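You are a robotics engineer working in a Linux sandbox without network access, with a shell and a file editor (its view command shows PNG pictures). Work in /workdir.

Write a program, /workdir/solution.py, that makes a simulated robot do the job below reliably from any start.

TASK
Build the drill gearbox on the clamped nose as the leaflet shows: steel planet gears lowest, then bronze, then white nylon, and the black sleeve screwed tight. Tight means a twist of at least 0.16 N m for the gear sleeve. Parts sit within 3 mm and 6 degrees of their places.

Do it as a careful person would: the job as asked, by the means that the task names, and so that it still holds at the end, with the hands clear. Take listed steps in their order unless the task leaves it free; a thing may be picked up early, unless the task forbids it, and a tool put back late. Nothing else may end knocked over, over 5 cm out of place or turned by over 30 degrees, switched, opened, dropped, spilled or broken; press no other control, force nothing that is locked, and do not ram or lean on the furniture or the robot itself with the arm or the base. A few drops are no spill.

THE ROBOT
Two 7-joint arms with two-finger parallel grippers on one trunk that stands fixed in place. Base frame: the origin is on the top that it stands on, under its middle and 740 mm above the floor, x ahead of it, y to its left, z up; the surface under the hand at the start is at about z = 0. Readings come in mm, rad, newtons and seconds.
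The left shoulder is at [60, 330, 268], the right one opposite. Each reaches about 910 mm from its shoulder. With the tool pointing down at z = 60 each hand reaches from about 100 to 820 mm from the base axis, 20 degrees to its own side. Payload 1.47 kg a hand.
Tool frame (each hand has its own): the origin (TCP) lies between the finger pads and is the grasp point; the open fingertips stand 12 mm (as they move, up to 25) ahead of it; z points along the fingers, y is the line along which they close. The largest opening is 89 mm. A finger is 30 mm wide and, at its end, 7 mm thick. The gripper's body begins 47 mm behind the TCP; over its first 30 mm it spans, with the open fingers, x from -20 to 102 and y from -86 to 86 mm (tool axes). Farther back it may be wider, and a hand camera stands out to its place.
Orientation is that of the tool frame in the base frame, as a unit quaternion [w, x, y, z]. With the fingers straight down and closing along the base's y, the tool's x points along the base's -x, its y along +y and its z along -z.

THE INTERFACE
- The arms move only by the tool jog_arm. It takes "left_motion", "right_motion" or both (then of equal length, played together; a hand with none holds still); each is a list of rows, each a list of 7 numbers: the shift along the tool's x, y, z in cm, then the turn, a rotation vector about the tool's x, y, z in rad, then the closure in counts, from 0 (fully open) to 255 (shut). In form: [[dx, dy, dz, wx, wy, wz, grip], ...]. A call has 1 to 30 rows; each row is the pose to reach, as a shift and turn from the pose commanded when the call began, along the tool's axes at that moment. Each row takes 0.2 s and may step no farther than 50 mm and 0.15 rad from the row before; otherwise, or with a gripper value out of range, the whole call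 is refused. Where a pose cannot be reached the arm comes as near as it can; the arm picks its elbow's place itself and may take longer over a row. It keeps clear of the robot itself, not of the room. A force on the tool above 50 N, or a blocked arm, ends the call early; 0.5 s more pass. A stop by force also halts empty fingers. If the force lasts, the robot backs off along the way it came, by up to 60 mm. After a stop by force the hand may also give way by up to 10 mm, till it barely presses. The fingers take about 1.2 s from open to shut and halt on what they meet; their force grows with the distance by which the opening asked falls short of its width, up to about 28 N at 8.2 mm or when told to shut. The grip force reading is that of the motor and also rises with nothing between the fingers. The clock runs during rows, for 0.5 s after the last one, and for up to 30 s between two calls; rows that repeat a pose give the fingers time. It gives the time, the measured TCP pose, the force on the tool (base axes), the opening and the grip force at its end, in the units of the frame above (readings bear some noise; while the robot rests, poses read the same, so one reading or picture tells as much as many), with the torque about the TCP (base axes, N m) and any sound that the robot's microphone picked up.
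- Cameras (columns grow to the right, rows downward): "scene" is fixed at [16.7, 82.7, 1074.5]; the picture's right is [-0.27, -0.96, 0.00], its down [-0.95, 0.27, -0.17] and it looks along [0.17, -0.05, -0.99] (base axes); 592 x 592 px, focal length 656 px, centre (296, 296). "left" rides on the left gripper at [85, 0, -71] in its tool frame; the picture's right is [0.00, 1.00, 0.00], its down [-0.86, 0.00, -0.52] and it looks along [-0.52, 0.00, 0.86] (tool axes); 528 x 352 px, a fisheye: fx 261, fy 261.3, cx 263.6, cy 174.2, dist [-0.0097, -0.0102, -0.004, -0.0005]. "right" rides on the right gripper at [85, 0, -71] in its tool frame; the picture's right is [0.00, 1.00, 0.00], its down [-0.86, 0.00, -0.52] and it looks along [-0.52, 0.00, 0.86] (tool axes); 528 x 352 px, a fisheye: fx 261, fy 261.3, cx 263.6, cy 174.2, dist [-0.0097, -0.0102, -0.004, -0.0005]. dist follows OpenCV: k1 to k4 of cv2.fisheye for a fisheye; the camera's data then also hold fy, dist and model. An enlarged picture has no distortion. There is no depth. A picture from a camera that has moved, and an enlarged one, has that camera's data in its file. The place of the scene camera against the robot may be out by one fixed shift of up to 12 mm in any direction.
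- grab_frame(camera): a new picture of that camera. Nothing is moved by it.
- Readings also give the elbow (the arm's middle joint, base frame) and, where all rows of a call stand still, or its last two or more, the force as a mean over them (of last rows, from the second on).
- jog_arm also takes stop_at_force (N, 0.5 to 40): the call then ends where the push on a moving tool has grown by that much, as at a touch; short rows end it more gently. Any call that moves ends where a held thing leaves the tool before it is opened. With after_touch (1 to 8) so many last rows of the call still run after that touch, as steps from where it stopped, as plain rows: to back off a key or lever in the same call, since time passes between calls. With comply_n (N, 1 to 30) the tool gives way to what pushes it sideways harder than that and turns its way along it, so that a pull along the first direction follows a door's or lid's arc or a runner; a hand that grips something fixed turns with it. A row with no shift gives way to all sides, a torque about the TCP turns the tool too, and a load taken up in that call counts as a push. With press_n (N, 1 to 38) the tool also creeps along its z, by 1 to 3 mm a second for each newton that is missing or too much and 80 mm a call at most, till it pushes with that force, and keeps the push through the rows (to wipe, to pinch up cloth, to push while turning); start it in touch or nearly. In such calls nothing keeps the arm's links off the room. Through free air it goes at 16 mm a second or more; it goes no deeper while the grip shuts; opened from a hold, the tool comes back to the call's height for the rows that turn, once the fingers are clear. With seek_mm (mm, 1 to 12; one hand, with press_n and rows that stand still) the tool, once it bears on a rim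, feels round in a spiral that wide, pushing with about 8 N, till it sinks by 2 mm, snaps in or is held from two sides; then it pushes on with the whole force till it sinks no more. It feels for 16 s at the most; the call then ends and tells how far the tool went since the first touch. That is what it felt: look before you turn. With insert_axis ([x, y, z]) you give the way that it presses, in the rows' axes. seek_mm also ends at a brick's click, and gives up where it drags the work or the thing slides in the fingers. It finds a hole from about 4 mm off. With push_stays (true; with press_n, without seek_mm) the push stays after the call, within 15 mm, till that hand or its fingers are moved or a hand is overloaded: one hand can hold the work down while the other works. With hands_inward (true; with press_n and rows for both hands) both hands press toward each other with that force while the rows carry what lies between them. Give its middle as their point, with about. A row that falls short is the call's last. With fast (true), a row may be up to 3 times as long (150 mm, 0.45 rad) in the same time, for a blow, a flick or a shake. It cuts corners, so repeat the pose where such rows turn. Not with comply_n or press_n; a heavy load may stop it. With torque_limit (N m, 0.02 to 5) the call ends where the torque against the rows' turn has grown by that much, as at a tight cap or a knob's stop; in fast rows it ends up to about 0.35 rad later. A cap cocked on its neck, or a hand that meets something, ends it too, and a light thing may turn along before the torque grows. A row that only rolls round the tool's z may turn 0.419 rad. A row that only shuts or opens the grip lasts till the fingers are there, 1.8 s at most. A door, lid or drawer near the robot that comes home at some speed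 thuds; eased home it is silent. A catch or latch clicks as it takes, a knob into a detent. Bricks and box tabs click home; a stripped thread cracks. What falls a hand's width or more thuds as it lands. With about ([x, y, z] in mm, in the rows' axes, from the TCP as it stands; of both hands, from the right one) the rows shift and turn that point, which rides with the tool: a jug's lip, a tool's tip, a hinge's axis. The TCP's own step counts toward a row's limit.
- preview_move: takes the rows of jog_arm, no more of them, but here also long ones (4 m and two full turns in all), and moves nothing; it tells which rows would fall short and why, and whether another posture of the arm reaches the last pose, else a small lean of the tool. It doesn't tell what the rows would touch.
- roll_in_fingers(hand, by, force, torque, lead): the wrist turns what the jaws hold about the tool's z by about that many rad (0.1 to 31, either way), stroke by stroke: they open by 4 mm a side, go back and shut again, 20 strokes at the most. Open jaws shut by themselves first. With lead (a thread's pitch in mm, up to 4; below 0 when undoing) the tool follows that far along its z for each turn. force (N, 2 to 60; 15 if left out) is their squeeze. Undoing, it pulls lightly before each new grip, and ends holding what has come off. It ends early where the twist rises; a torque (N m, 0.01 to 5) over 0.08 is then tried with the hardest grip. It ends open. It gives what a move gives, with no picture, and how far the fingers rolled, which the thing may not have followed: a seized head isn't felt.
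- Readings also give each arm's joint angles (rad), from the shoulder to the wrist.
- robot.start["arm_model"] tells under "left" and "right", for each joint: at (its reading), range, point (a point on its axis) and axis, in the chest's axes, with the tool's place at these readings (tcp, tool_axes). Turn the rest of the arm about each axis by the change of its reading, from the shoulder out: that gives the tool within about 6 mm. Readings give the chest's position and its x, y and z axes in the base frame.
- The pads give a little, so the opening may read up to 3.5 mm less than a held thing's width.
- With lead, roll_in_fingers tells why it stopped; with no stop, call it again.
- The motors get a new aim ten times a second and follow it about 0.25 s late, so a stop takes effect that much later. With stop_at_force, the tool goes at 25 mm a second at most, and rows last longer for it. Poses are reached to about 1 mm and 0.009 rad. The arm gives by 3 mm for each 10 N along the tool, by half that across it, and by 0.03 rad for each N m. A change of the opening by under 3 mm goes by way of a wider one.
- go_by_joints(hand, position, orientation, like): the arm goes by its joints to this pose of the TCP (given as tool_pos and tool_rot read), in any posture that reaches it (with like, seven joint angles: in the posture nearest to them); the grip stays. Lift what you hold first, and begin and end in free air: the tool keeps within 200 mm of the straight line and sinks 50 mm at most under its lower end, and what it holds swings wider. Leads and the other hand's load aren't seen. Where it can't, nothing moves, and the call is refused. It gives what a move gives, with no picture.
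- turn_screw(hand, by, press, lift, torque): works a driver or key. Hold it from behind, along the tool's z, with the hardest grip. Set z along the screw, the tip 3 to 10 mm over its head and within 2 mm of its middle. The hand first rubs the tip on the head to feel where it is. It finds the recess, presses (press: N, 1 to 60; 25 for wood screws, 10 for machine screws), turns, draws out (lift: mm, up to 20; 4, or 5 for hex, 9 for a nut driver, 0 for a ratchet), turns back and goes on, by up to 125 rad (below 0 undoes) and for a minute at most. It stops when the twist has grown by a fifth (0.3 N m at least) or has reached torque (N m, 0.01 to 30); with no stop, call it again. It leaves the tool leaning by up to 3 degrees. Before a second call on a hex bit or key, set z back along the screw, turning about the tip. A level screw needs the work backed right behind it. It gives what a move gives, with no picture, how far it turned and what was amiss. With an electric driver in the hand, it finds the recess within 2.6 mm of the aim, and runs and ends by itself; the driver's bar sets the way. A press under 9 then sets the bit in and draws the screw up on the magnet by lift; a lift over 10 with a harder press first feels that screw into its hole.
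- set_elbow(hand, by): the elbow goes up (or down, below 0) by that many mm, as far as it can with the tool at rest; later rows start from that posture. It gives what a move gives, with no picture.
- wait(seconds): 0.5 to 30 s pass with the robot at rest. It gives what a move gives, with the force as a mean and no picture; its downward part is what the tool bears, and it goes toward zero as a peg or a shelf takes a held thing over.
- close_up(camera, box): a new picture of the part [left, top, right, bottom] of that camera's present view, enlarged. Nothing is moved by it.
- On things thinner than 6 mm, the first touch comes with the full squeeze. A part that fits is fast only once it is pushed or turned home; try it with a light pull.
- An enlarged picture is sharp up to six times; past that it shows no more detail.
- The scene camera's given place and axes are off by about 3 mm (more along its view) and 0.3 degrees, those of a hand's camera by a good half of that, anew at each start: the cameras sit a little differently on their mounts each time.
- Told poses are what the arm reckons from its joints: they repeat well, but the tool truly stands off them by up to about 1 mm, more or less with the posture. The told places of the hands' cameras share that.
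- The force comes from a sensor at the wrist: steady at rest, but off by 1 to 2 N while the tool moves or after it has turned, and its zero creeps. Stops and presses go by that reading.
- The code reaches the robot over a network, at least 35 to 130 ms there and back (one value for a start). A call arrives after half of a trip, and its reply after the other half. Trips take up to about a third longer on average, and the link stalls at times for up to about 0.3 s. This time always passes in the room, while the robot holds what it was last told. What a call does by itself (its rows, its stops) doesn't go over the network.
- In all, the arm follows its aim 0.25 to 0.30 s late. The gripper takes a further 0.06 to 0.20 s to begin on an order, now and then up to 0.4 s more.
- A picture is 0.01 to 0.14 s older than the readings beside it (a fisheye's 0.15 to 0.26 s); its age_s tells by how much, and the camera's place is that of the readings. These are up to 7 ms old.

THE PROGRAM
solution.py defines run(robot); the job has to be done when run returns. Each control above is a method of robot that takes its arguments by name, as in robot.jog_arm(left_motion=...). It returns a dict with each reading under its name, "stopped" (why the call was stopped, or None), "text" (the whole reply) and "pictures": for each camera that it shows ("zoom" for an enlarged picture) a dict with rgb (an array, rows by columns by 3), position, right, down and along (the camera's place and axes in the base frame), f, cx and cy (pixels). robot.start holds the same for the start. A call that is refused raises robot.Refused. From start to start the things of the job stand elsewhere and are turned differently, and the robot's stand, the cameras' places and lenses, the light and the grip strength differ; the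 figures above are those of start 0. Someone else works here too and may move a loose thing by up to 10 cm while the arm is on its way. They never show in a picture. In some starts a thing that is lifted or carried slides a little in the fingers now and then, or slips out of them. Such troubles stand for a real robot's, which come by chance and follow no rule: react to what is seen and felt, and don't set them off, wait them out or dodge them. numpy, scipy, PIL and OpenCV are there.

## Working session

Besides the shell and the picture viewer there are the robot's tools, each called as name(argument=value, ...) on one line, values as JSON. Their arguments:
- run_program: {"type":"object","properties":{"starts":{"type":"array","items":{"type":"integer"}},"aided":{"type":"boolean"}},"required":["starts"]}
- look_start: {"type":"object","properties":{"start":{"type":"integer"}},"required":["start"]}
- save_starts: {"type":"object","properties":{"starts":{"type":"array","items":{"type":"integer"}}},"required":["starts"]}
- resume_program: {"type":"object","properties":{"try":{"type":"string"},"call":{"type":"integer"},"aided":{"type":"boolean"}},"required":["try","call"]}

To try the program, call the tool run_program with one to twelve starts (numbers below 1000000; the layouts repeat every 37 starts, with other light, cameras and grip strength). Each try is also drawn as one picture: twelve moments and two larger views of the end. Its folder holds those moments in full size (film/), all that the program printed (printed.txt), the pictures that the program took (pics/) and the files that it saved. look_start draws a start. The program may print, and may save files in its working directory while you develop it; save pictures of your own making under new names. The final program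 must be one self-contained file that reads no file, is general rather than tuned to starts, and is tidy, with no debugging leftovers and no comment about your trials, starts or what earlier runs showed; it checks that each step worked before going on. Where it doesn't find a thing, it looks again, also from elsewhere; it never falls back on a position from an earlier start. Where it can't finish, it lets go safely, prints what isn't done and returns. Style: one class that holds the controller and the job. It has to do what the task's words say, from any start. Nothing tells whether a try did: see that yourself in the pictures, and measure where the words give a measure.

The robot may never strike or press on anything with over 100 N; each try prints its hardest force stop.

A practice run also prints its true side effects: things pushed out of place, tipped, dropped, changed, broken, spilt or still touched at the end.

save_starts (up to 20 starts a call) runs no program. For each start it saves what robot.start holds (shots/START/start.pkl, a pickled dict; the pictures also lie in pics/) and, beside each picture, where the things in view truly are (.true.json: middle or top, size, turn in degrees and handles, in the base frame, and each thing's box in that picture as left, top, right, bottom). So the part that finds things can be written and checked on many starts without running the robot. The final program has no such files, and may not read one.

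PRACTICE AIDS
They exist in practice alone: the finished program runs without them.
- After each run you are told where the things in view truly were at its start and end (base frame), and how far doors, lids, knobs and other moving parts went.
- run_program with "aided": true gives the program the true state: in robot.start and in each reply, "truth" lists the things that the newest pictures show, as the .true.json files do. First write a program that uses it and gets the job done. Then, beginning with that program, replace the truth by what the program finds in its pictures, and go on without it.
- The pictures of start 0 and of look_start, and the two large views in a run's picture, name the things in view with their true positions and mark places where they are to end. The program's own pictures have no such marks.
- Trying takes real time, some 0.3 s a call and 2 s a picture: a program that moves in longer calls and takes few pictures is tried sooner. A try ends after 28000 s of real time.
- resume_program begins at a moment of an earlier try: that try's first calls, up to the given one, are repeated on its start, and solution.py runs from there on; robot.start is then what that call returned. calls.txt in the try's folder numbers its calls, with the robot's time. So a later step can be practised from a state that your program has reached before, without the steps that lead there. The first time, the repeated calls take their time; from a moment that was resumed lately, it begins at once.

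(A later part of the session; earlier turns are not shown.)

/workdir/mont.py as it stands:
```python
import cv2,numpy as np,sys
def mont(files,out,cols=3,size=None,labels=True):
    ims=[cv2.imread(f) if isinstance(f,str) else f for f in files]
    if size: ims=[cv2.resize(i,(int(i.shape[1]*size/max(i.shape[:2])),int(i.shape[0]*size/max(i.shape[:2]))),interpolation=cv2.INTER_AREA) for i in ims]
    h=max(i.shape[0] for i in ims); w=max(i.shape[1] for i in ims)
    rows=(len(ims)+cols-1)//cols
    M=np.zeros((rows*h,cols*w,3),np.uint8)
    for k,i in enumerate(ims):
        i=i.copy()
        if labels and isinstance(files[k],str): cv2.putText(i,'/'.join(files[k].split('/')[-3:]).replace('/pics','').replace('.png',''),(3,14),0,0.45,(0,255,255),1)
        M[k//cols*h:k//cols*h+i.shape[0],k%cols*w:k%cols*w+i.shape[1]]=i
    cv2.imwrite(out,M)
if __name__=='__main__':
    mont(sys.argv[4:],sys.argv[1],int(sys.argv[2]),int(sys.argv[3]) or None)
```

```bash
cd /workdir; cat src/8_survey.py; cat dev/full.py dev/rep.sh build.sh; ls dev
```

```text
    # ------------------------------------------------------------ surveying the bench

    def sweep(self, wanted, closely, bearing=None):
        """Pictures of the wanted cells of the bench: wide ones from above, or close and slanting ones."""
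        radius, slant, least = (95, 0.5, 6) if closely else (190, 0, 40)
        wanted, views = wanted.copy(), []
        for spot in cover(wanted, 0.76 * radius, least):
            if (wanted & (length(BENCH - spot) < 0.76 * radius)).sum() >= least:
                view = self.look(spot + Z * 6, radius, 400 + 60 * slant, slant, bearing=bearing)
                if view:
                    views.append(view)
                    near = wanted & (length(BENCH - spot) < 0.8 * radius)
                    wanted[near] = ~self.shows(view, BENCH[near] + Z * 6, self.things)
        return views

    def open_bench(self):
        """The cells of the bench on which a part may lie."""
        cells = (np.abs(BENCH[..., 0] - 220) < 290) & (np.abs(BENCH[..., 1]) < 576)
        cells[cells] = self.room("left", BENCH[cells] + Z * 5, self.things) > -6
        return cells

    def chart(self, views):
        """Maps of the bench from views: where it was seen, its colour against the mat's, and where it has sharp edges."""
        cells = BENCH + Z * 6
        offset, colour = np.full(cells.shape[:2], np.inf), np.zeros(cells.shape, np.float32)
        busy = np.zeros(cells.shape[:2], bool)
        for view in views:
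            seen = self.shows(view, cells, [thing for thing in self.things if thing.kind != "block"])
            pixels = project(view, cells[seen])
            scale = scale_at(view, cells[seen].mean(0))
            rgb = pick_pixels(cv2.GaussianBlur(view.rgb, (0, 0), 1.5 * scale), pixels)
            mat = rgb[rgb.argmax(1) == 1, 1]
            busy[seen] |= busy_at(view, cells[seen])
            nearer = length(cells[seen] - view.eye) < offset[seen]
            colour[seen] = np.where(nearer[:, None], rgb / (np.median(mat) if len(mat) else 110), colour[seen])
            offset[seen] = np.minimum(offset[seen], length(cells[seen] - view.eye))
        return offset < np.inf, colour, busy

    def add(self, kind, pose):
        thing = SimpleNamespace(kind=kind, shape=SHAPES[kind], pose=pose, base=None, failures=[], shades=[], moves=0)
        self.things.append(thing)
        if kind in COUNTS:
            self.sides = [min(self.sides[0], pose[1, 3] - 190), max(self.sides[1], pose[1, 3] + 190)]
        return thing

    def find_furniture(self, views):
        """Finds the mat, the leaflets and the tray by their colours. Returns the pose of the wooden block's middle."""
        seen, colour, _ = self.chart(views)
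        red, green, blue = np.moveaxis(colour, -1, 0)
        self.mat = pad(hull_of_largest(pad(seen & (green > 1.04 * red) & (green > 1.04 * blue), -1)), -3)

        def votes(mask):
            return np.float32(seen * (2 * mask - 1))

        card = ndimage.binary_closing(colour.min(-1) > 1.35, iterations=4)
        for score, pose in rectangles(votes(card), (0, 32), (-212, 212), (24, 0, 24), 0.6):
            if score > 0.35:
                self.add("leaflet", pose @ spin(Y, 0.61))
        for score, pose in rectangles(votes(red > 1.5 * green), (-88, 88), (-52, 52), (12, 12, 12), np.pi / 2)[:1]:
            if score > 0.42:
                self.add("tray", pose)
                self.mat &= (BENCH[..., 1] - pose[1, 3]) * (BENCH[self.mat, 1].mean() - pose[1, 3]) > 0
        return rectangles(votes(wooden(colour) & self.mat), (-109, 109), (-69, 69), (12, 12, 12), np.pi / 2)[0][1]

    def unexplained(self, views):
        """The cells of the mat where views show something that isn't known."""
        return ndimage.binary_opening(self.chart(views)[2], np.ones((3, 3))) & self.mat & self.open_bench()

    def patches(self, view):
        """The patches of a view that show something unknown, each as points in line with its pixels."""
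        middle = along_rays(view, view.eye + np.append((np.array(view.rgb.shape[:2]) / 2 - view.centre) / view.f, 1) @ view.axes, 20)
        grid = middle + spread(1.7 * len(view.rgb) / 2 / scale_at(view, middle), 2)
        grid = grid.reshape(round(len(grid) ** 0.5), -1, 3)
        busy = busy_at(view, grid)
        busy[busy] = self.shows(view, grid[busy], self.things, 2.5)
        busy = ndimage.binary_fill_holes(pad(pad(ndimage.binary_opening(busy, np.ones((2, 2))), 11), -10))
        busy = ndimage.binary_opening(busy, np.ones((4, 4)))
        labels, count = ndimage.label(busy)
        return [grid[labels == k + 1] for k in range(count)]

    def rest(self, view, shape, pose):
        """A pose moved along the line of sight till the shape rests on the bench or on something low."""
        points, middle = apply(pose, shape.skin), apply(pose, shape.middle)
        bottom = points[:, 2].min()
        levels = np.linspace(26.4, 0, 54)
        shifts = along_rays(view, middle, middle[2] - bottom + levels) - middle
        feet = points[points[:, 2] < bottom + 1.5].mean(0) * [1, 1, 0] + Z * bottom + shifts
        borne = levels == 0
        for other, place in self.blockers(middle):
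            if other.low and other is not shape:
                borne |= distance(other, place, feet) < 0.25
        return moved(pose, shifts[borne.argmax()])

    def sightings(self, view, kinds, ways):
        """Things of these kinds that a view may show: for each the share of its edges seen, kind, pose and view."""
        found = []
        for patch, kind in product(self.patches(view), kinds):
            shape, blockers = SHAPES[kind], self.blockers(patch.mean(0))
            if len(patch) < shape.size ** 2 / 8:
                continue
            for poses in rests(kind)[:ways if kind in self.missing() else min(ways, 2)]:
                look = looks(shape, poses[0])[1]
                places = along_rays(view, patch, apply(poses[0], shape.middle)[2]) * [1, 1, 0]
                middle = places.mean(0)
                scores = np.array([scan(view, look, frame(middle) @ pose, places - middle, 1) for pose in poses])
                for _ in range(4 if kind == "gear" else 2):
                    which, where = np.unravel_index(scores.argmax(), scores.shape)
                    if scores[which, where] < 0.42:
                        break
                    scores[:, length(places - places[where]) < shape.size] = 0
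                    guess = self.rest(view, shape, frame(places[where]) @ poses[which])
                    pose, support = locate(view, shape, [guess], spread(1.5, 0.7), [3, 3, 3, 0.06, 0.06, 0.3], blockers)
                    found.append(SimpleNamespace(support=support, kind=kind, pose=pose, view=view))
        return found

    def missing(self):
        return [kind for kind, count in COUNTS.items() if sum(thing.kind == kind for thing in self.things) < count]

    def recognise(self, views, kinds, least, ways=9):
        """Adds the parts that views show with more than a least share of their edges, the surest first.
        Returns the other sightings that may be true."""
        found, doubtful = [sighting for view in views if kinds for sighting in self.sightings(view, kinds, ways)], []
        for sighting in sorted(found, key=lambda sighting: -sighting.support - SHAPES[sighting.kind].size / 150):
            sighting.pose = self.rest(sighting.view, SHAPES[sighting.kind], sighting.pose)
            if sighting.support > 0.5 and self.is_new(sighting):
                if sighting.support > least + 0.08 * (sighting.kind not in self.missing()):
                    self.add(sighting.kind, sighting.pose)
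                    LOG('FOUND', sighting.kind, P6(sighting.pose), '%.2f' % sighting.support, least, sighting.view.n)
                else:
                    doubtful.append(sighting)
        return doubtful

    def is_new(self, sighting):
        """Whether a sighting is in plain view, in a place where no known thing is, and isn't just wood."""
        shape, pose = SHAPES[sighting.kind], sighting.pose
        points = apply(pose, shape.skin)
        twin = any(other is shape and length(apply(pose - place, shape.middle)) < 11 for other, place in self.blockers(pose[:3, 3]))
        seen = self.shows(sighting.view, points, self.things, 0)
        if twin or (self.room("left", points) < -2).mean() > 0.08 or seen.mean() < 0.45:
            return False
        within = 0.85 * points[seen] + 0.15 * apply(pose, shape.middle)
        return sighting.kind == "gear" or wooden(pick_pixels(sighting.view.rgb, project(sighting.view, within))).mean() < 0.6

    def confirm(self, sightings):
        """Looks from near by at doubtful sightings of missing parts, and adds what is there."""
        visited = []
        for sighting in sightings:
            middle = apply(sighting.pose, SHAPES[sighting.kind].middle)
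            if len(visited) < 5 and sighting.kind in self.missing() and all(length(middle - at) > 20 for at in visited) and self.is_new(sighting):
                visited.append(middle)
                LOG('CONFIRM', sighting.kind, P6(sighting.pose), '%.2f' % sighting.support, sighting.view.n)
                view = self.look(middle, SHAPES[sighting.kind].size + 30, 230, 0.5)
                self.recognise([view] if view else [], self.missing(), 0.65)

    def strike_off(self, views):
        """Forgets the loose things in whose place a view shows a bare surface."""
        for view, thing in product(views, self.loose()):
            points = apply(thing.pose, thing.shape.skin)
            seen = self.shows(view, points, [other for other in self.things if other is not thing], 2)
            if seen.mean() > 0.6 and busy_at(view, points[seen]).mean() < 0.1:
                LOG('GONE', thing.kind, P6(thing.pose), view.n)
                self.forget(thing)

    def note_shade(self, view, gear, pose):
        """Notes how yellow and how light a gear's flank is against the mat. Faces may glare; steel flanks mirror the mat."""
        pixels = view.rgb[::4, ::4].reshape(-1, 3)
        mat = pixels[pixels[:, 1] > 1.04 * pixels[:, [0, 2]].max(1)]
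        outward = np.tile(on_circle(1, compass(90)), (3, 1))
        points = apply(pose, 7.2 * outward + np.outer(np.repeat([2.5, 4, 5.5], 90), Z))
        facing = outward @ pose[:3, :3].T @ unit(view.eye - pose[:3, 3])
        seen = (facing > 0.7 * facing.max()) & self.shows(view, points, [thing for thing in self.things if thing is not gear], 0.5)
        if seen.sum() > 20 and facing.max() > 0.25 and len(mat) > len(pixels) / 10:
            red, green, blue = np.median(pick_pixels(view.rgb, project(view, points[seen])), 0) / np.median(mat, 0) + 0.01
            gear.shades.append([0.35 - blue / red, np.log(red) + 3 * np.log(red / green) + 0.1, facing.max() ** 2])

    def loose(self, kind=None, metal=None):
        """The loose parts, or those of a kind; of gears, those that match a metal when all are dealt out to the steps left."""
        things = [thing for thing in self.things if thing.kind in ([kind] if kind else COUNTS) and thing.base is None]
        if metal is None or not things:
            return things
        metals = [wanted for _, wanted in self.steps if wanted]
        shades = [np.array([[0, 0, 1e-3], *gear.shades]) for gear in things]
        yellow, light = np.transpose([np.average(shade[:, :2], 0, shade[:, 2]) for shade in shades])
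        costs = {"steel": np.clip(light, -1.5, 1), "nylon": -np.clip(light, -1.5, 1), "bronze": -12 * yellow}
        gears, places = linear_sum_assignment(np.transpose([costs[wanted] for wanted in metals]))
        return [things[gear] for gear, place in zip(gears, places) if metals[place] == metal and costs[metal][gear] < 0.4]

    def find_nose(self, views):
        """Finds the nose, and the clamp round it. Tells whether it did."""
        found = [sighting for view in views for sighting in self.sightings(view, ["nose"], 1) if sighting.support > 0.6]
        if not found:
            return False
        best = max(found, key=lambda sighting: sighting.support)
        self.nose = self.add("nose", frame(self.rest(best.view, SHAPES["nose"], best.pose)[:3, 3] * [1, 1, 0]))
        turned = self.nose.pose @ spin(Z, compass(72) / 2)
        self.clamp = self.add("clamp", best_match(best.view, SHAPES["clamp"], turned, spread(2, 1), 1)[0])
        self.clamp.pose[:3, 3] = self.nose.pose[:3, 3]
        return True

    def find_block(self, views, middle):
        """Finds the wooden block about the pose of its middle, which may be half a turn out."""
        shape, shifts = SHAPES["block"], spread(45, 3)
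        poses = middle @ spin(Z, np.add.outer([0, np.pi], np.arange(-0.1, 0.11, 0.025)).ravel()) @ frame(Y * 40)
        views = [view for view in views if in_picture(view, project(view, apply(poses[0], shape.skin))).mean() > 0.3]
        scores = np.array([sum(scan(view, shape, pose, shifts, 2) for view in views) for pose in poses])
        which, where = np.unravel_index(scores.argmax(), scores.shape)
        pose, support = refine(views, shape, moved(poses[which], shifts[where]), [4, 4, 0.1, 0.001, 0.001, 0.05], (5, 3, 2.5))
        LOG('FOUND block', P6(pose), '%.2f' % support)
        self.add("block", pose)

    def examine(self, views):
        """Adds the missing parts that close views show, and notes the gears' shades."""
        self.recognise(views, self.missing(), 0.85, 1)
        self.confirm(self.recognise(views, self.missing(), 0.77))
        for view, gear in product(views, self.loose("gear")):
            if in_picture(view, project(view, gear.pose[:3, 3]), 30):
                pose, support = locate(view, gear.shape, [gear.pose], spread(4, 1), [3, 3, 1, 0.02, 0.02, 0.3], self.blockers(gear.pose[:3, 3], [gear]))
                if support > 0.55:
                    self.note_shade(view, gear, pose)

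    def survey(self):
        """Finds the furniture, the nose and the parts, and brings both arms' cameras to agree."""
        for hand in sorted(HANDS, key=lambda hand: self.way_to(hand, parking(self.arms[hand])) is None):
            self.park(hand)
        views = self.sweep(self.open_bench(), False)
        block = self.find_furniture(views)
        if not self.find_nose(views):
            views += self.sweep(self.open_bench(), False, 0)
            if not self.find_nose(views):
                raise Setback("the nose isn't to be seen")
        self.floor, self.sides = ABOVE_PARTS, [self.nose.pose[1, 3] - 330, self.nose.pose[1, 3] + 330]
        shifts = {hand: self.calibrate(hand) for hand in sorted(HANDS, key=lambda hand: hand not in self.working)}
        common = np.mean(list(shifts.values()), 0)
        self.nose.pose, self.clamp.pose = moved(self.nose.pose, common), moved(self.clamp.pose, common)
        for hand in HANDS:
            self.offset[hand] = shifts[hand] - common
            self.commanded[hand] = moved(self.commanded[hand], -self.offset[hand])
        closer = self.sweep(self.unexplained(views), True)
        self.find_block(views + closer, block)
        self.examine(closer)
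        if self.missing():
            self.look_again(views + self.sweep(self.open_bench() & self.mat & ~self.chart(views)[0], False))

    def look_again(self, views):
        """Looks closely, from a new side, at what wide views leave unexplained."""
        self.bearing += 2.4
        self.strike_off(views)
        self.examine(self.sweep(self.unexplained(views), True, self.bearing))

    def search(self, kind, metal):
        """Looks for missing parts of a kind: about the places where things last were, then all over the mat."""
        near = np.any([length(BENCH - place * [1, 1, 0]) < 135 for place in self.traces[-3:]] or [~self.mat], 0)
        for cells in (near, self.mat):
            if kind in self.missing() or not self.loose(kind, metal):
                self.look_again(self.sweep(cells & self.mat & self.open_bench(), False))
#!/bin/bash
# rep.sh RUN : one-line-per-event digest
for d in /workdir/runs/$1*; do echo "== $d"; grep -v '^  #' $d/log.txt | grep -E "${2:-WALL|MISSING|SETBACK|NOT SEATED|TIGHT|STEP|Error}" | cut -c1-${3:-150}; tail -5 $d/printed.txt | cut -c1-250; done
#!/bin/bash
cd /workdir; cat src/[0-9]*.py > core.py; cat core.py ${1:+dev/trace.py} $1 > solution.py; python3 -c "import ast;ast.parse(open('solution.py').read())"; wc -l solution.py
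aid.py
base.py
det.py
det2.py
dims.py
e1.py
e10.py
e11.py
e12.py
e13.py
e14.py
e2.py
e3.py
e4.py
e5.py
e6.py
e7.py
e8.py
e9.py
fit1.py
full.py
g1.py
g2.py
g3.py
g4.py
g5.py
g6.py
g7.py
grip.py
k1.py
k2.py
kin.py
mast.py
meas.py
mon.sh
names.py
off.py
rect.py
rect2.py
rep.sh
st.py
sub.py
t1.py
t2.py
t3.py
t4.py
t5.py
t6.py
t7.py
t8.py
t9.py
trace.py
v1.py
v2.py
x1.py
x2.py
```

```bash
cd /workdir; cat src/4_vision.py; cat dev/g2.py dev/kin.py dev/x1.py
```

```text
# ---------------------------------------------------------------- seeing

CAMERA = frame((85, 0, -71)) @ spin(Y, -0.5421) @ spin(Z, np.pi / 2)
BODY_MARGIN = 8
WAY_MARGIN = 14


def make_view(picture, tool, correction, width):
    """A picture with its camera's data, the tool's pose and the fingers' opening."""
    axes = np.array([picture["right"], picture["down"], picture["along"]])
    return SimpleNamespace(rgb=np.float32(picture["rgb"]), eye=picture["position"] + correction, axes=axes,
                           f=picture["f"], centre=np.array([picture["cx"], picture["cy"]]) - 0.5,
                           tool=tool, hand=gripper(round(width)), fields={})


def project(view, points):
    local = (points - view.eye) @ view.axes.T
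    return local[..., :2] / np.maximum(local[..., 2:], 1) * view.f + view.centre


def scale_at(view, point):
    """Pixels to a millimetre at a point."""
    return view.f / max((point - view.eye) @ view.axes[2], 1)


def in_picture(view, pixels, border=2):
    return ((pixels > border) & (pixels < np.array(view.rgb.shape[1::-1]) - 1 - border)).all(-1)


def pick_pixels(image, pixels):
    """An image's values at pixels; beyond it, those at its border."""
    columns, rows = (np.clip(pixels[..., k] + 0.5, 0, image.shape[1 - k] - 1).astype(np.int32) for k in (0, 1))
    return image[rows, columns]


def edge_field(view, blur):
    """For each pixel, the edge's direction (its doubled angle, as a complex number), long where it is distinct."""
    blur = 1.4 ** max(round(np.log(blur) / np.log(1.4)), -1)
    if blur not in view.fields:
        tone = cv2.GaussianBlur(np.log(view.rgb + 20), (0, 0), blur)
        across, down = (cv2.Sobel(tone, cv2.CV_32F, 1 - k, k, scale=np.hypot(blur, 1) / 8) for k in (0, 1))
        xx, yy, xy = ((a * b).sum(-1) for a, b in ((across, across), (down, down), (across, down)))
        field = (xx - yy + 2j * xy) / (xx + yy + 0.06 ** 2)
        view.fields[blur] = np.pad(field[1:-1, 1:-1], 1).astype(np.complex64)
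    return view.fields[blur]


def busy_at(view, points):
    """Whether a view has sharp edges about each of some points."""
    scale = scale_at(view, points.reshape(-1, 3).mean(0))
    edges = np.float32(np.abs(edge_field(view, 0.8 * scale)) > 0.6)
    return pick_pixels(cv2.blur(edges, (round(4.5 * scale),) * 2), project(view, points)) > 0.25


def rim_points(shape, spacing):
    """Points on the shape's top and bottom edges, with the edges' directions."""
    if spacing not in shape.traced:
        lines = [np.hstack(trace(rim + Z * level, spacing)) for solid in shape.solids
                 for mark, level in (("t", solid.top), ("b", solid.bottom)) for rim, marks in zip(solid.rims, (mark, mark.upper()))
                 if marks in solid.edges]
        for solid in (solid for solid in shape.solids if "r" in solid.edges):
            lines += [np.hstack([solid.rims[0] + Z * level, np.tile(Z, (len(solid.rims[0]), 1))])
                      for level in np.linspace(solid.bottom, solid.top, 5)[1:-1]]
        shape.traced[spacing] = np.vstack([np.zeros((0, 6)), *lines])
    return shape.traced[spacing]


def outline(view, shape, pose, spacing, blockers=()):
    """The points of a shape's edges that a view shows, and each edge's normal in the picture."""
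    eye = apply(inverse(pose), view.eye)
    lines = [rim_points(shape, spacing)]
    for solid in shape.solids:
        if "s" in solid.edges:
            rays = (solid.rims[0] - eye) @ [1, 1j, 0]
            bearings = np.angle(rays / rays.mean())
            count = int((solid.top - solid.bottom) / spacing) + 1
            levels = solid.bottom + (np.arange(count) + 0.5) * (solid.top - solid.bottom) / count
            if np.ptp(bearings) < 2:
                lines += [np.column_stack([np.tile(solid.rims[0][k, :2], (count, 1)), levels, np.tile(Z, (count, 1))])
                          for k in (bearings.argmin(), bearings.argmax())]
    lines = np.vstack(lines)
    points, directions = apply(pose, lines[:, :3]), lines[:, 3:] @ pose[:3, :3].T
    pixels = project(view, points)
    tangents = project(view, points + 0.1 * directions) - pixels
    seen = ~hidden(shape, pose, points, view.eye, 0.15) & (length(tangents) > 0.025 * scale_at(view, pose[:3, 3]))
    for other, place in blockers:
        seen[seen] = ~hidden(other, place, points[seen], view.eye, 0.15)
    return points[seen], unit(tangents[seen]) @ [[0, -1], [1, 0]]


def scan(view, shape, pose, shifts, grain, blockers=()):
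    """How well a shape's edges match a view, for each shift of its pose; grain is the misfit borne, in mm."""
    points, normals = outline(view, shape, pose, max(round(shape.size / 7, 1), 0.8), blockers)
    field = edge_field(view, grain * scale_at(view, pose[:3, 3]))
    local = np.float32((points - view.eye) @ view.axes.T) + np.float32(shifts @ view.axes.T)[:, None]
    pixels = local[..., :2] / local[..., 2:] * np.float32(view.f) + np.float32(view.centre)
    return (pick_pixels(field, pixels) @ np.complex64((normals @ [1, -1j]) ** 2)).real / max(len(points), 20)


def edge_offsets(view, points, normals, reach):
    """How far along its normal the picture's edge lies from each point (mm), how that changes as the
    point moves, how distinct the edge is, and toward which side it gets darker."""
    local = (points - view.eye) @ view.axes.T
    scale = view.f / local[:, 2]
    span = max(reach * scale.mean(), 1.5)
    blur = max(0.6, round(span / 6))
    if ("smooth", blur) not in view.fields:
        view.fields["smooth", blur] = cv2.GaussianBlur(view.rgb, (0, 0), blur)
    step = span / 8
    offsets = np.arange(-10, 11) * step
    pixels = project(view, points)
    grid = np.float32(pixels[:, None] + normals[:, None] * offsets[:, None])
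    lead = np.float32(normals[:, None] * max(step, 0.7))
    ahead, behind = (cv2.remap(view.fields["smooth", blur], grid + sign * lead, None, cv2.INTER_LINEAR) for sign in (1, -1))
    contrast = length(ahead - behind) / np.sqrt(length(ahead + behind) + 60)
    agreement = (pick_pixels(edge_field(view, blur), grid) * (normals @ [1, -1j])[:, None] ** 2).real
    before, here, after = contrast[:, :-2], contrast[:, 1:-1], contrast[:, 2:]
    merit = (here > before) * (here >= after) * np.maximum(agreement[:, 1:-1], 0) * np.sqrt(here) / (1 + (offsets[1:-1] / span) ** 2)
    best = (np.arange(len(points)), merit.argmax(1))
    peak = 0.5 * (before - after)[best] / np.minimum((before - 2 * here + after)[best], -1e-6)
    distinct = (merit[best] > 0) * np.maximum(agreement[:, 1:-1][best], 0) * in_picture(view, pixels, span + 2)
    slopes = np.column_stack([normals, -(normals * local[:, :2]).sum(1) / local[:, 2]]) @ view.axes
    darker = ((behind - ahead).sum(-1) / (behind + ahead + 1).sum(-1))[:, 1:-1][best]
    return (offsets[1:-1][best[1]] + np.clip(peak, -1, 1) * step) / scale, slopes, distinct, np.tanh(6 * darker) / scale


def refine(views, shape, pose, doubt, reaches, blockers=(), basis=np.eye(3), expected=None):
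    """Fits a shape's pose to the edges in views. Returns it with the share of its edges that are there.

    doubt is how far it may be from the expected pose: three shifts and three turns, along the axes of
    basis. Bright faces bleed a little into dark ones; by how much is fitted along with the pose.
    """
    expected = pose if expected is None else expected
    axes = block_diag(basis, basis, 1)
    stiffness = axes @ np.diag(1 / np.square([*doubt, 0.3])) @ axes.T
    support = 0.0
    for reach in reaches:
        middle, rows = apply(pose, shape.middle), []
        for view in views:
            points, normals = outline(view, shape, pose, max(round(shape.size / 25, 1), 0.3), [*blockers, (view.hand, view.tool)])
            if len(points):
                offsets, slopes, distinct, darker = edge_offsets(view, points, normals, reach)
                rows.append(np.column_stack([slopes, np.cross(points - middle, slopes), darker, offsets, distinct]))
        if not rows:
            return pose, 0.0
        slopes, offsets, distinct = np.hsplit(np.vstack(rows), [7, 8])
        noise = max(reach / 4, 0.6 / scale_at(views[0], middle))
        gone = np.array([*(middle - apply(expected, shape.middle)), *leaning(expected, pose), 0])
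        step = np.zeros((7, 1))
        for widen in (4, 2, 1, 1):
            weights = distinct / (1 + ((offsets - slopes @ step) / (noise * widen)) ** 2)
            pull = slopes.T * weights.T * 60 / max(len(slopes), 60) / noise ** 2
            step = np.linalg.solve(pull @ slopes + stiffness, pull @ offsets - stiffness @ gone[:, None])
        pose = moved(pose, step[:3, 0], step[3:6, 0], middle)
        support = float((np.minimum(2 * distinct, 1) * (np.abs(offsets - slopes @ step) < 2 * noise)).sum() / max(len(slopes), 60))
    return pose, support


def spread(reach, step, across=X, along=Y):
    """Shifts on a square grid."""
    ticks = np.arange(-int(reach / step), int(reach / step) + 1) * step
    return (ticks[:, None, None] * across + ticks[:, None] * along).reshape(-1, 3)


def best_match(view, shape, poses, shifts, grain, blockers=()):
    """The best of some poses at the best of some shifts, with its score."""
    scores = np.array([scan(view, shape, pose, shifts, grain, blockers) for pose in poses])
    which, where = np.unravel_index(scores.argmax(), scores.shape)
    return moved(poses[which], shifts[where]), float(scores.max())


def looks(shape, pose):
    """The shape by which a part in a pose is made out, and the simpler one by which it is first looked for."""
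    if shape is SHAPES["gear"] and abs(pose[2, 2]) < 0.4:
        shape = GEAR_ON_EDGE
    elif shape is SHAPES["carrier"] and pose[2, 2] < -0.7:
        shape = CARRIER_ON_PINS
    return shape, shape.rough or shape


def locate(view, shape, guesses, shifts, doubt, blockers=(), basis=np.eye(3)):
    """Finds a shape in a close view near one of some poses. Returns its pose and the share of its edges seen."""
    cover = [*blockers, (view.hand, view.tool)]
    shape, rough = looks(shape, guesses[0])
    pose, _ = best_match(view, rough, guesses, shifts, 0.7, cover)
    reaches = (2, 1.2, 0.7, 0.4, 0.3)
    if shape is GEAR_ON_EDGE:
        swung = [moved(pose, [0, 0, 0], Z * swing, apply(pose, shape.middle)) for swing in np.arange(-0.3, 0.31, 0.06)]
        pose, _ = best_match(view, rough, swung, spread(1.5, 0.5), 0.4, cover)
    if shape.folds > 2:
        toothed = shape.folds > 3
        count, grain = (6, 0.25) if toothed else (20, 0.6)
        turned = pose @ spin(Z, compass(count) / shape.folds)
        pose, _ = best_match(view, shape, turned, spread(5 * grain, grain, *view.axes[:2]), grain, cover)
        reaches = (0.5, 0.4, 0.3, 0.2) if toothed else reaches
    return refine([view], shape, pose, doubt, reaches, blockers, basis, guesses[0])


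# ---------------------------------------------------------------- maps of the bench

CELL = 4
BENCH = np.stack(np.meshgrid(np.arange(-160.0, 720, CELL), np.arange(-720.0, 720, CELL), 0, indexing="ij"), -1)[:, :, 0]


def cover(wanted, reach, least):
    """The middles of patches of the bench that take in its wanted cells, but for those with fewer than least."""
    wanted, spots, side = wanted.copy(), [], 2 * round(reach / CELL) + 1

    def around(cell):
        return np.abs(BENCH - cell).max(-1) < side * CELL / 2

    while wanted.any():
        counts = cv2.boxFilter(np.float32(wanted), -1, (side, side), normalize=False, borderType=cv2.BORDER_CONSTANT)
        first = around(BENCH[wanted][BENCH[wanted][:, 1].argmin()])
        patch = wanted & around(BENCH[first][counts[first].argmax()])
        cells = BENCH[patch]
        if len(cells) >= least:
            spots.append(cells[length(cells - (cells.min(0) + cells.max(0)) / 2).argmin()])
        wanted &= ~patch
    return spots


def wooden(rgb):
    red, green, blue = np.moveaxis(rgb, -1, 0)
    return (red > 1.12 * green) & (red < 1.6 * green) & (green > 1.22 * blue)


def pad(mask, reach):
    """A mask grown by so many cells (or shrunk, below 0)."""
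    return ndimage.distance_transform_edt(~mask) <= reach if reach > 0 else ndimage.distance_transform_edt(mask) > -reach


def hull_of_largest(mask):
    labels = ndimage.label(mask)[0]
    largest = labels == np.bincount(labels[mask], minlength=1).argmax()
    corners = cv2.convexHull(np.argwhere(largest)[:, ::-1].astype(np.int32))
    return cv2.fillConvexPoly(np.zeros(mask.shape, np.uint8), corners, 1) > 0


def rectangles(votes, xs, ys, margins, turn):
    """Poses at which a rectangle with these limits holds votes above 0, and its margins along x and y hold
    votes below 0, with a score up to 1. It is turned by no more than turn. The best come first."""
    ticks = np.arange(-240.0, 241, CELL)
    grid = np.stack(np.meshgrid(ticks, ticks, 0, indexing="ij"), -1)[:, :, 0]
    angles, scores = np.arange(-turn, turn, 0.025), []
    for angle in angles:
        x, y = np.moveaxis(apply(spin(Z, -angle), grid)[..., :2], -1, 0)
        inside = (x > xs[0]) & (x < xs[1]) & (y > ys[0]) & (y < ys[1])
        beside = ~inside & (x > xs[0] - margins[0]) & (x < xs[1] + margins[1]) & (y > ys[0] - margins[2]) & (y < ys[1] + margins[2])
        scores.append(cv2.filter2D(votes, -1, np.float32(inside / inside.sum() - beside / beside.sum()) / 2, borderType=cv2.BORDER_CONSTANT))
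    best, which = np.max(scores, 0), np.argmax(scores, 0)
    peaks = np.argwhere((best == ndimage.maximum_filter(best, round(1.6 * np.ptp(ys) / CELL))) & (best > 0))
    found = [(float(best[i, j]), frame(BENCH[i, j], Z * angles[which[i, j]])) for i, j in peaks]
    return sorted(found, key=lambda pair: -pair[0])


@lru_cache(maxsize=None)
def rests(kind):
    """The ways in which a kind of thing may rest on the bench, with its middle over the origin."""
    shape, ways = SHAPES[kind], []
    for tilt, count in RESTS.get(kind, [(0, 1)]):
        poses = spin(Z, compass(count)) @ spin(Y, tilt) @ frame(-shape.middle)
        ways.append(frame(-Z * lowest(poses[0], shape.skin)) @ poses)
    return ways


def along_rays(view, points, level):
    """The points at a level that a view shows in line with these."""
    rays = points - view.eye
    return view.eye + rays * ((level - view.eye[2]) / rays[..., 2])[..., None]


from kin import *
import re
def logged(run,pat):
    """(view, words, pose) of log lines"""
    V=load(run); n=0; out=[]
    for l in open(f'/workdir/runs/{run}/log.txt'):
        m=re.match(r'  #(\d+)',l)
        if m: n=int(m[1])
        elif re.match(pat,l) and n+1 in V:
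            p=re.findall(r'\[([-\d.]+) ([-\d.]+) ([-\d.]+)\|tilt ([-\d.]+) yaw ([-\d.]+)\]',l)
            p=[float(a) for a in p[1 if l.startswith('refit') else 0]]
            out.append((V[n+1],l.split(),frame(p[:3],Z*np.radians(p[4]))))
    return out
def crop(v,items,P,R,size=400,text='',gamma=.6,spacing=.8):
    p=project(v,P); k=size/2/(R*scale_at(v,P)); im=show(v,items,s=k,spacing=spacing,gamma=gamma); c=(p+.5)*k
    im=cv2.warpAffine(im,np.float32([[1,0,size/2-c[0]],[0,1,size/2-c[1]]]),(size,size)); cv2.putText(im,'%d %s'%(v.n,text),(3,14),0,.5,(0,255,255),1); return im
def sheet(ims,c=4):
    ims=list(ims)
    while len(ims)%c: ims.append(0*ims[0])
    cv2.imwrite('/tmp/o.png',np.vstack([np.hstack(ims[i:i+c]) for i in range(0,len(ims),c)]))
if __name__=='__main__':
    ims=[]
    for v,w,T in logged('030_start8','(refit|sight|VERIFY) (carrier|spindle)'):
        if float(w[-1])<.69:
            sh=SHAPES[w[1]]; pose,s=locate(v,sh,[T],spread(1,.5),[2,2,.1,.004,.004,.3])
            ims.append(crop(v,[(sh,pose)],apply(T,Z*sh.solids[2].top),24,text=w[0]+' '+w[-1]))
    sheet(ims[:12])
"""offline kinematic robot: follows commands exactly, no pictures"""
from off import *
class Kin(GearboxBuilder):
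    rows=0
    def setpose(self,hand,T):
        q=solve(self.arms[hand],T)[0][0]; x,y,z,w=Rotation.from_matrix(T[:3,:3]).as_quat()
        self.readings={**self.readings,hand+'_tool_pos':T[:3,3]+self.offset[hand],hand+'_tool_rot':[w,x,y,z],hand+'_joint angles':q}
        self.commanded[hand]=T
    def setw(self,hand):
        w=np.interp(self.order[hand],[0,50,100,150,200,230,255],[88.8,72.2,54,36.6,18.9,8.1,-.8])
        if self.order[hand]==255: w=self.wanted
        self.readings={**self.readings,hand+'_gripper_width':w}
    def follow(self,hand,poses,rest=0,**g):
        poses=list(poses); prev=self.commanded[hand]
        for p in poses:
            d=inverse(prev)@p; assert length(d[:3,3])<50 and length(turn_of(d))<.15,('step',length(d[:3,3]),length(turn_of(d))); prev=p
        self.rows+=len(poses)+rest; self.setpose(hand,poses[-1]); self.setw(hand)
    def grip(self,hand,width): self.order[hand]=closure(width); self.setw(hand)
    def pick(self,thing,grasp): self.wanted=thing.shape.width; super().pick(thing,grasp)
    def picture(self,hand,point,radius): return None
def fromdump(run,name):
    i=int(run.split('start')[1]); b=Kin(SimpleNamespace(start=pickle.load(open(f'/workdir/shots/{i%37}/start.pkl','rb'))))
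    d=pickle.load(open(f'/workdir/runs/{run}/{name}.pkl','rb')); r=d.pop('readings',None); b.__dict__.update(d); b.floor=ABOVE_PARTS
    for t in b.things+[t for t in b.load.values() if t]: t.shape=SHAPES[t.kind]
    for h in HANDS: b.setpose(h,b.commanded[h]); b.order[h]=0; b.setw(h)
    return b
def run(robot):
    b = resumed(robot, '032_start38/s08')
    b.commanded = {h: b.tool(h) for h in HANDS}; b.order = {h: 0 for h in HANDS}
    h = 'right'; here = b.tool(h)
    def prev(poses):
        steps = inverse(b.commanded[h]) @ np.array(poses)
        rows = np.column_stack([steps[:, :3, 3] / 10, turn_of(steps), np.zeros(len(steps))])
        t = _time.time(); r = robot.preview_move(right_motion=rows.tolist()); LOG(list(r), r['stopped'], r['text'], _time.time() - t)
    back = frame([167.6, -132.2, 339]) @ spin(Z, np.radians(135)) @ spin(X, np.pi)
    prev(between(here, back))
    prev([parking(b.arms[h])])
    for d in (X, -X, Y, -Y, Z, -Z):
        prev([moved(here, 15 * d)])
    LOG(b.readings['right_joint angles'], b.readings['right_elbow'], b.readings['left_joint angles'], b.readings['left_elbow'])
    LOG('model', solve(b.arms[h], here)[0], b.arm_room(h, solve(b.arms[h], here)[0]), b.clearance(h, here, gripper(89).coarse))
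    LOG(b.follow(h, between(here, back)))
    goal = parking(b.arms[h]); x, y, z, w = Rotation.from_matrix(goal[:3, :3]).as_quat()
    r = b.call('go_by_joints', hand=h, position=goal[:3, 3].tolist(), orientation=[w, x, y, z], like=solve(b.arms[h], goal)[0][0].tolist())
    LOG(r['text'])
    robot.grab_frame(camera='scene')
```

```bash
cd /workdir; cat dev/trace.py dev/full.py dev/off.py; for s in 47 52 53; do echo "=== $s"; grep -v '^  #' runs/036_start$s/log.txt | grep -E "SETBACK|STEP|prev|WALL" | cut -c1-220 | head -40; done
```

```text
# ================= development tracing (not part of the final program)
import time as _time, pickle as _pickle
np.set_printoptions(precision=2, suppress=True, linewidth=200)
_log = None
def LOG(*a):
    global _log
    if _log is None: _log = open('log.txt', 'w'); print('WALL', _time.strftime('%T'), file=_log)
    print(*a, file=_log); _log.flush()
def P6(T):
    if T is None: return 'None'
    return '[%.1f %.1f %.1f|tilt %.1f yaw %.0f]' % (*T[:3, 3], np.degrees(tilt_of(T)), np.degrees(np.arctan2(T[1, 0], T[0, 0])))
_call = GearboxBuilder.call
_T0 = _time.time(); _N = [0]; _spent = {}
def _traced(self, control, **k):
    t = _time.time(); r = _call(self, control, **k); _N[0] += 1; dt = _time.time() - t
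    _spent[control] = _spent.get(control, 0) + dt
    if 'truth' in r: self.truth = r['truth']
    if control in ('close_up', 'grab_frame'): return r
    h = k.get('hand') or ('left' if 'left_motion' in k else 'right')
    extra = [l for l in r['text'].split('\n') if not l.startswith(('left_', 'right_', 'clock', 'chest')) and 'joints allow' not in l]
    extra = [l.replace('the force on the tool changed by as much as was asked', 'TOUCH').replace('(right hand)', '').replace('(left hand)', '') for l in extra]
    rr = self.readings
    LOG('  #%d %s %s n%d %.1fs' % (_N[0], control[:4], h[0], len(k.get(h + '_motion', [])), dt), P6(self.tool(h) @ spin(X, np.pi)), 'F', rr[h + '_wrist_force'], 'Tz', rr[h + '_wrist_torque'][2], 'w', rr[h + '_gripper_width'], rr[h + '_finger_force'], 'q3 %.2f' % rr[h + '_joint angles'][2], extra or '')
    return r
GearboxBuilder.call = _traced
_picture = GearboxBuilder.picture
def _saved(self, hand, point, radius):
    v = _picture(self, hand, point, radius); v.n = _N[0]
    _pickle.dump(dict(eye=v.eye, axes=v.axes, f=v.f, centre=v.centre, tool=v.tool, width=self.opening(hand), hand=hand, links=v.links, point=point, truth=getattr(self, 'truth', None)), open('v%03d.pkl' % _N[0], 'wb'))
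    return v
GearboxBuilder.picture = _saved
KIND = {'output spindle': 'spindle', 'planet carrier': 'carrier', 'ring gear': 'ring', 'thrust washer': 'washer', 'drill motor': 'motor', 'gear sleeve': 'sleeve'}


def dump(b, name):
    _pickle.dump({k: v for k, v in b.__dict__.items() if k not in ('robot', 'readings', 'arms', 'truth')} | {'readings': {k: v for k, v in b.readings.items() if k.startswith(('left_', 'right_', 'clock'))}}, open(name + '.pkl', 'wb')); LOG('DUMP', name, _N[0])
_persist = GearboxBuilder.persist
def _persisting(self, action, *a):
    dump(self, 's%02d' % (16 - len(self.steps))); t = _time.time(); LOG('STEP', a, [np.average(np.array(g.shades)[:, :2], 0, np.array(g.shades)[:, 2]).round(2).tolist() if g.shades else None for g in self.loose('gear')] if len(self.steps) == 15 else '')
    try: return _persist(self, action, *a)
    finally: LOG('took %.0f total %.0f clock %.0f' % (_time.time() - t, _time.time() - _T0, self.readings['clock']), {k: round(v) for k, v in _spent.items()})
GearboxBuilder.persist = _persisting
_examine = GearboxBuilder.examine
def _examining(self, *a, **k):
    _examine(self, *a, **k)
    LOG('MISSING', self.missing(), 'total %.0f' % (_time.time() - _T0), 'mount', *self.mount.values(), 'offset', self.offset['left'])
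GearboxBuilder.examine = _examining
_plan = GearboxBuilder.plan
def _planning(self, thing, targets, *a):
    t = _time.time(); g = _plan(self, thing, targets, *a)
    LOG('plan', thing.kind, P6(thing.pose), '%.1fs' % (_time.time() - t), g and (g.hand, 'cost %.2f' % g.cost, P6(g.tool @ spin(X, np.pi)), g.opening))
    return g
GearboxBuilder.plan = _planning
def restore(b, path):
    d = _pickle.load(open(path, 'rb')); d.pop('readings', 0); b.__dict__.update(d)
    for t in b.things + [t for t in b.load.values() if t]: t.shape = SHAPES.get(t.kind, t.shape)
def resumed(robot, path):
    first = _pickle.load(open('/workdir/shots/%d/start.pkl' % (int(path.split('start')[1].split('/')[0]) % 37), 'rb'))
    now = robot.wait(seconds=0.5)
    robot.start = {**first, **{k: v for k, v in now.items() if k.startswith(('left_', 'right_', 'clock'))}}
    b = GearboxBuilder(robot); restore(b, '/workdir/runs/' + path + '.pkl'); b.survey = lambda: None
    return b
import sys,glob,pickle,json,time,os
sys.path.insert(0,'/workdir')
from core import *
import core
from mont import mont
np.set_printoptions(precision=2,suppress=True,linewidth=200)
def load(run):
    out={}
    pngs=sorted(glob.glob(f'/workdir/runs/{run}/pics/*zoom*.png'),key=lambda f:int(os.path.basename(f).split('_')[0]))
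    pk=sorted(glob.glob(f'/workdir/runs/{run}/v*.pkl'),key=lambda f:int(os.path.basename(f)[1:-4]))
    pngs=pngs[len(pngs)-len(pk):]
    for f,g in zip(pk,pngs):
        d=pickle.load(open(f,'rb'))
        v=SimpleNamespace(rgb=np.float32(cv2.imread(g)[...,::-1]),eye=d['eye'],axes=d['axes'],f=d['f'],centre=d['centre'],tool=d['tool'],hand=gripper(round(d['width'])),fields={},side=d['hand'],point=d['point'],truth=d.get('truth'),n=int(os.path.basename(f)[1:-4]),png=g,width=d['width'],links=d.get('links'))
        out[v.n]=v
    return out
def show(v,items,s=1.0,gamma=1.0,text=None,spacing=1.0):
    im=np.uint8(255*(v.rgb[...,::-1]/255)**gamma); im=cv2.resize(im,None,fx=s,fy=s,interpolation=cv2.INTER_CUBIC)
    for it in items:
        shape,pose=it[:2]; col=it[2] if len(it)>2 else (0,0,255)
        pts,_=outline(v,shape,pose,spacing,[(v.hand,v.tool)])
        for p in (project(v,pts)+.5)*s:
            if 0<=p[0]<im.shape[1] and 0<=p[1]<im.shape[0]: im[int(p[1]):int(p[1])+1+(s>1),int(p[0]):int(p[0])+1+(s>1)]=col
    cv2.putText(im,str(getattr(v,'n',''))+' '+(text or ''),(3,14),0,.5,(0,255,255),1)
    return im
def P6(T): return '[%.2f %.2f %.2f|tilt %.1f yaw %.1f]'%(*T[:3,3],np.degrees(tilt_of(T)),np.degrees(np.arctan2(T[1,0],T[0,0])))
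def LOG(*a): print(*a)
core.LOG=LOG; core.P6=P6
def builder(i):
    return GearboxBuilder(SimpleNamespace(start=pickle.load(open(f'/workdir/shots/{i%37}/start.pkl','rb'))))
=== 47
WALL 05:25:32
STEP ('spindle', None) 
took 87 total 892 clock 303 {'preview_move': 374, 'jog_arm': 103, 'close_up': 250}
STEP ('gear', 'steel') [[-0.49, -0.95], [0.26, 0.72], [-0.69, -0.47], [0.31, 0.78], [-0.43, -1.03], [0.25, 0.48], [-0.43, 0.48], [-0.4, 0.51], [-0.38, 0.4]]
took 39 total 931 clock 340 {'preview_move': 379, 'jog_arm': 127, 'close_up': 254}
STEP ('gear', 'steel') 
took 59 total 990 clock 392 {'preview_move': 390, 'jog_arm': 153, 'close_up': 259}
STEP ('gear', 'steel') 
SETBACK the hand was stopped on its way (stopped in row 1 (right hand): the held thing left the tool; the commanded pose is now the measured one)
SETBACK there is no free way for the hand
SETBACK the hand was stopped on its way (stopped in row 1 (left hand): the held thing left the tool; the commanded pose is now the measured one)
SETBACK the gear can't be reached
SETBACK the gear can't be reached
SETBACK the gear can't be reached
SETBACK the gear can't be reached
SETBACK the gear can't be reached
SETBACK the gear can't be reached
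SETBACK the gear can't be reached
SETBACK the gear can't be reached
SETBACK the gear can't be reached
took 262 total 1252 clock 667 {'preview_move': 440, 'jog_arm': 250, 'close_up': 282}
=== 52
WALL 05:25:29
STEP ('spindle', None) 
took 37 total 844 clock 270 {'preview_move': 29, 'jog_arm': 505, 'close_up': 43}
STEP ('gear', 'steel') [[-0.53, -1.07], [-0.54, -1.57], [0.32, 0.47], [0.23, 1.23], [-0.38, 0.52], [-0.52, -1.27], [0.31, 1.13], [-0.37, 0.62], [-0.32, 0.48]]
took 29 total 873 clock 301 {'preview_move': 32, 'jog_arm': 521, 'close_up': 47}
STEP ('gear', 'steel') 
took 50 total 923 clock 346 {'preview_move': 36, 'jog_arm': 552, 'close_up': 54}
STEP ('gear', 'steel') 
SETBACK there is no free way for the hand
SETBACK there is no free way for the hand
SETBACK there is no free way for the hand
SETBACK there is no free way for the hand
SETBACK there is no free way for the hand
SETBACK there is no free way for the hand
SETBACK there is no free way for the hand
SETBACK there is no free way for the hand
took 212 total 1134 clock 611 {'preview_move': 73, 'jog_arm': 668, 'close_up': 58}
STEP ('carrier', None) 
took 37 total 1171 clock 652 {'preview_move': 78, 'jog_arm': 686, 'close_up': 61}
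STEP ('gear', 'bronze') 
took 27 total 1198 clock 682 {'preview_move': 81, 'jog_arm': 701, 'close_up': 65}
STEP ('gear', 'bronze') 
took 40 total 1238 clock 722 {'preview_move': 86, 'jog_arm': 718, 'close_up': 69}
STEP ('gear', 'bronze') 
took 43 total 1281 clock 768 {'preview_move': 90, 'jog_arm': 739, 'close_up': 73}
STEP ('carrier', None) 
took 33 total 1314 clock 803 {'preview_move': 93, 'jog_arm': 762, 'close_up': 76}
STEP ('gear', 'nylon') 
took 45 total 1358 clock 845 {'preview_move': 95, 'jog_arm': 795, 'close_up': 82}
STEP ('gear', 'nylon') 
took 43 total 1401 clock 886 {'preview_move': 100, 'jog_arm': 814, 'close_up': 86}
STEP ('gear', 'nylon') 
SETBACK there is no free way for the hand
SETBACK there is no free way for the hand
SETBACK there is no free way for the hand
SETBACK there is no free way for the hand
SETBACK there is no free way for the hand
SETBACK there is no free way for the hand
SETBACK there is no free way for the hand
SETBACK there is no free way for the hand
=== 53
WALL 05:24:20
STEP ('spindle', None) 
took 63 total 924 clock 367 {'preview_move': 44, 'jog_arm': 152, 'close_up': 50}
STEP ('gear', 'steel') [[0.29, 1.59], [0.15, 0.99], [0.18, 0.91], [-0.4, 0.48], [-0.46, -1.98], [-0.39, -1.28], [-0.43, -1.22], [-0.53, 1.0]]
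took 329 total 1252 clock 838 {'preview_move': 101, 'jog_arm': 384, 'close_up': 59}
STEP ('gear', 'steel') 
SETBACK there is no free way for the hand
took 590 total 1842 clock 1762 {'preview_move': 202, 'jog_arm': 782, 'close_up': 75}
STEP ('gear', 'steel') 
SETBACK there is no free way for the hand
SETBACK there is no free way for the hand
SETBACK there is no free way for the hand
SETBACK there is no free way for the hand
SETBACK there is no free way for the hand
SETBACK there is no free way for the hand
SETBACK there is no free way for the hand
SETBACK there is no free way for the hand
SETBACK there is no free way for the hand
SETBACK there is no free way for the hand
SETBACK there is no free way for the hand
SETBACK there is no free way for the hand
took 705 total 2547 clock 2700 {'preview_move': 321, 'jog_arm': 1284, 'close_up': 94}
```

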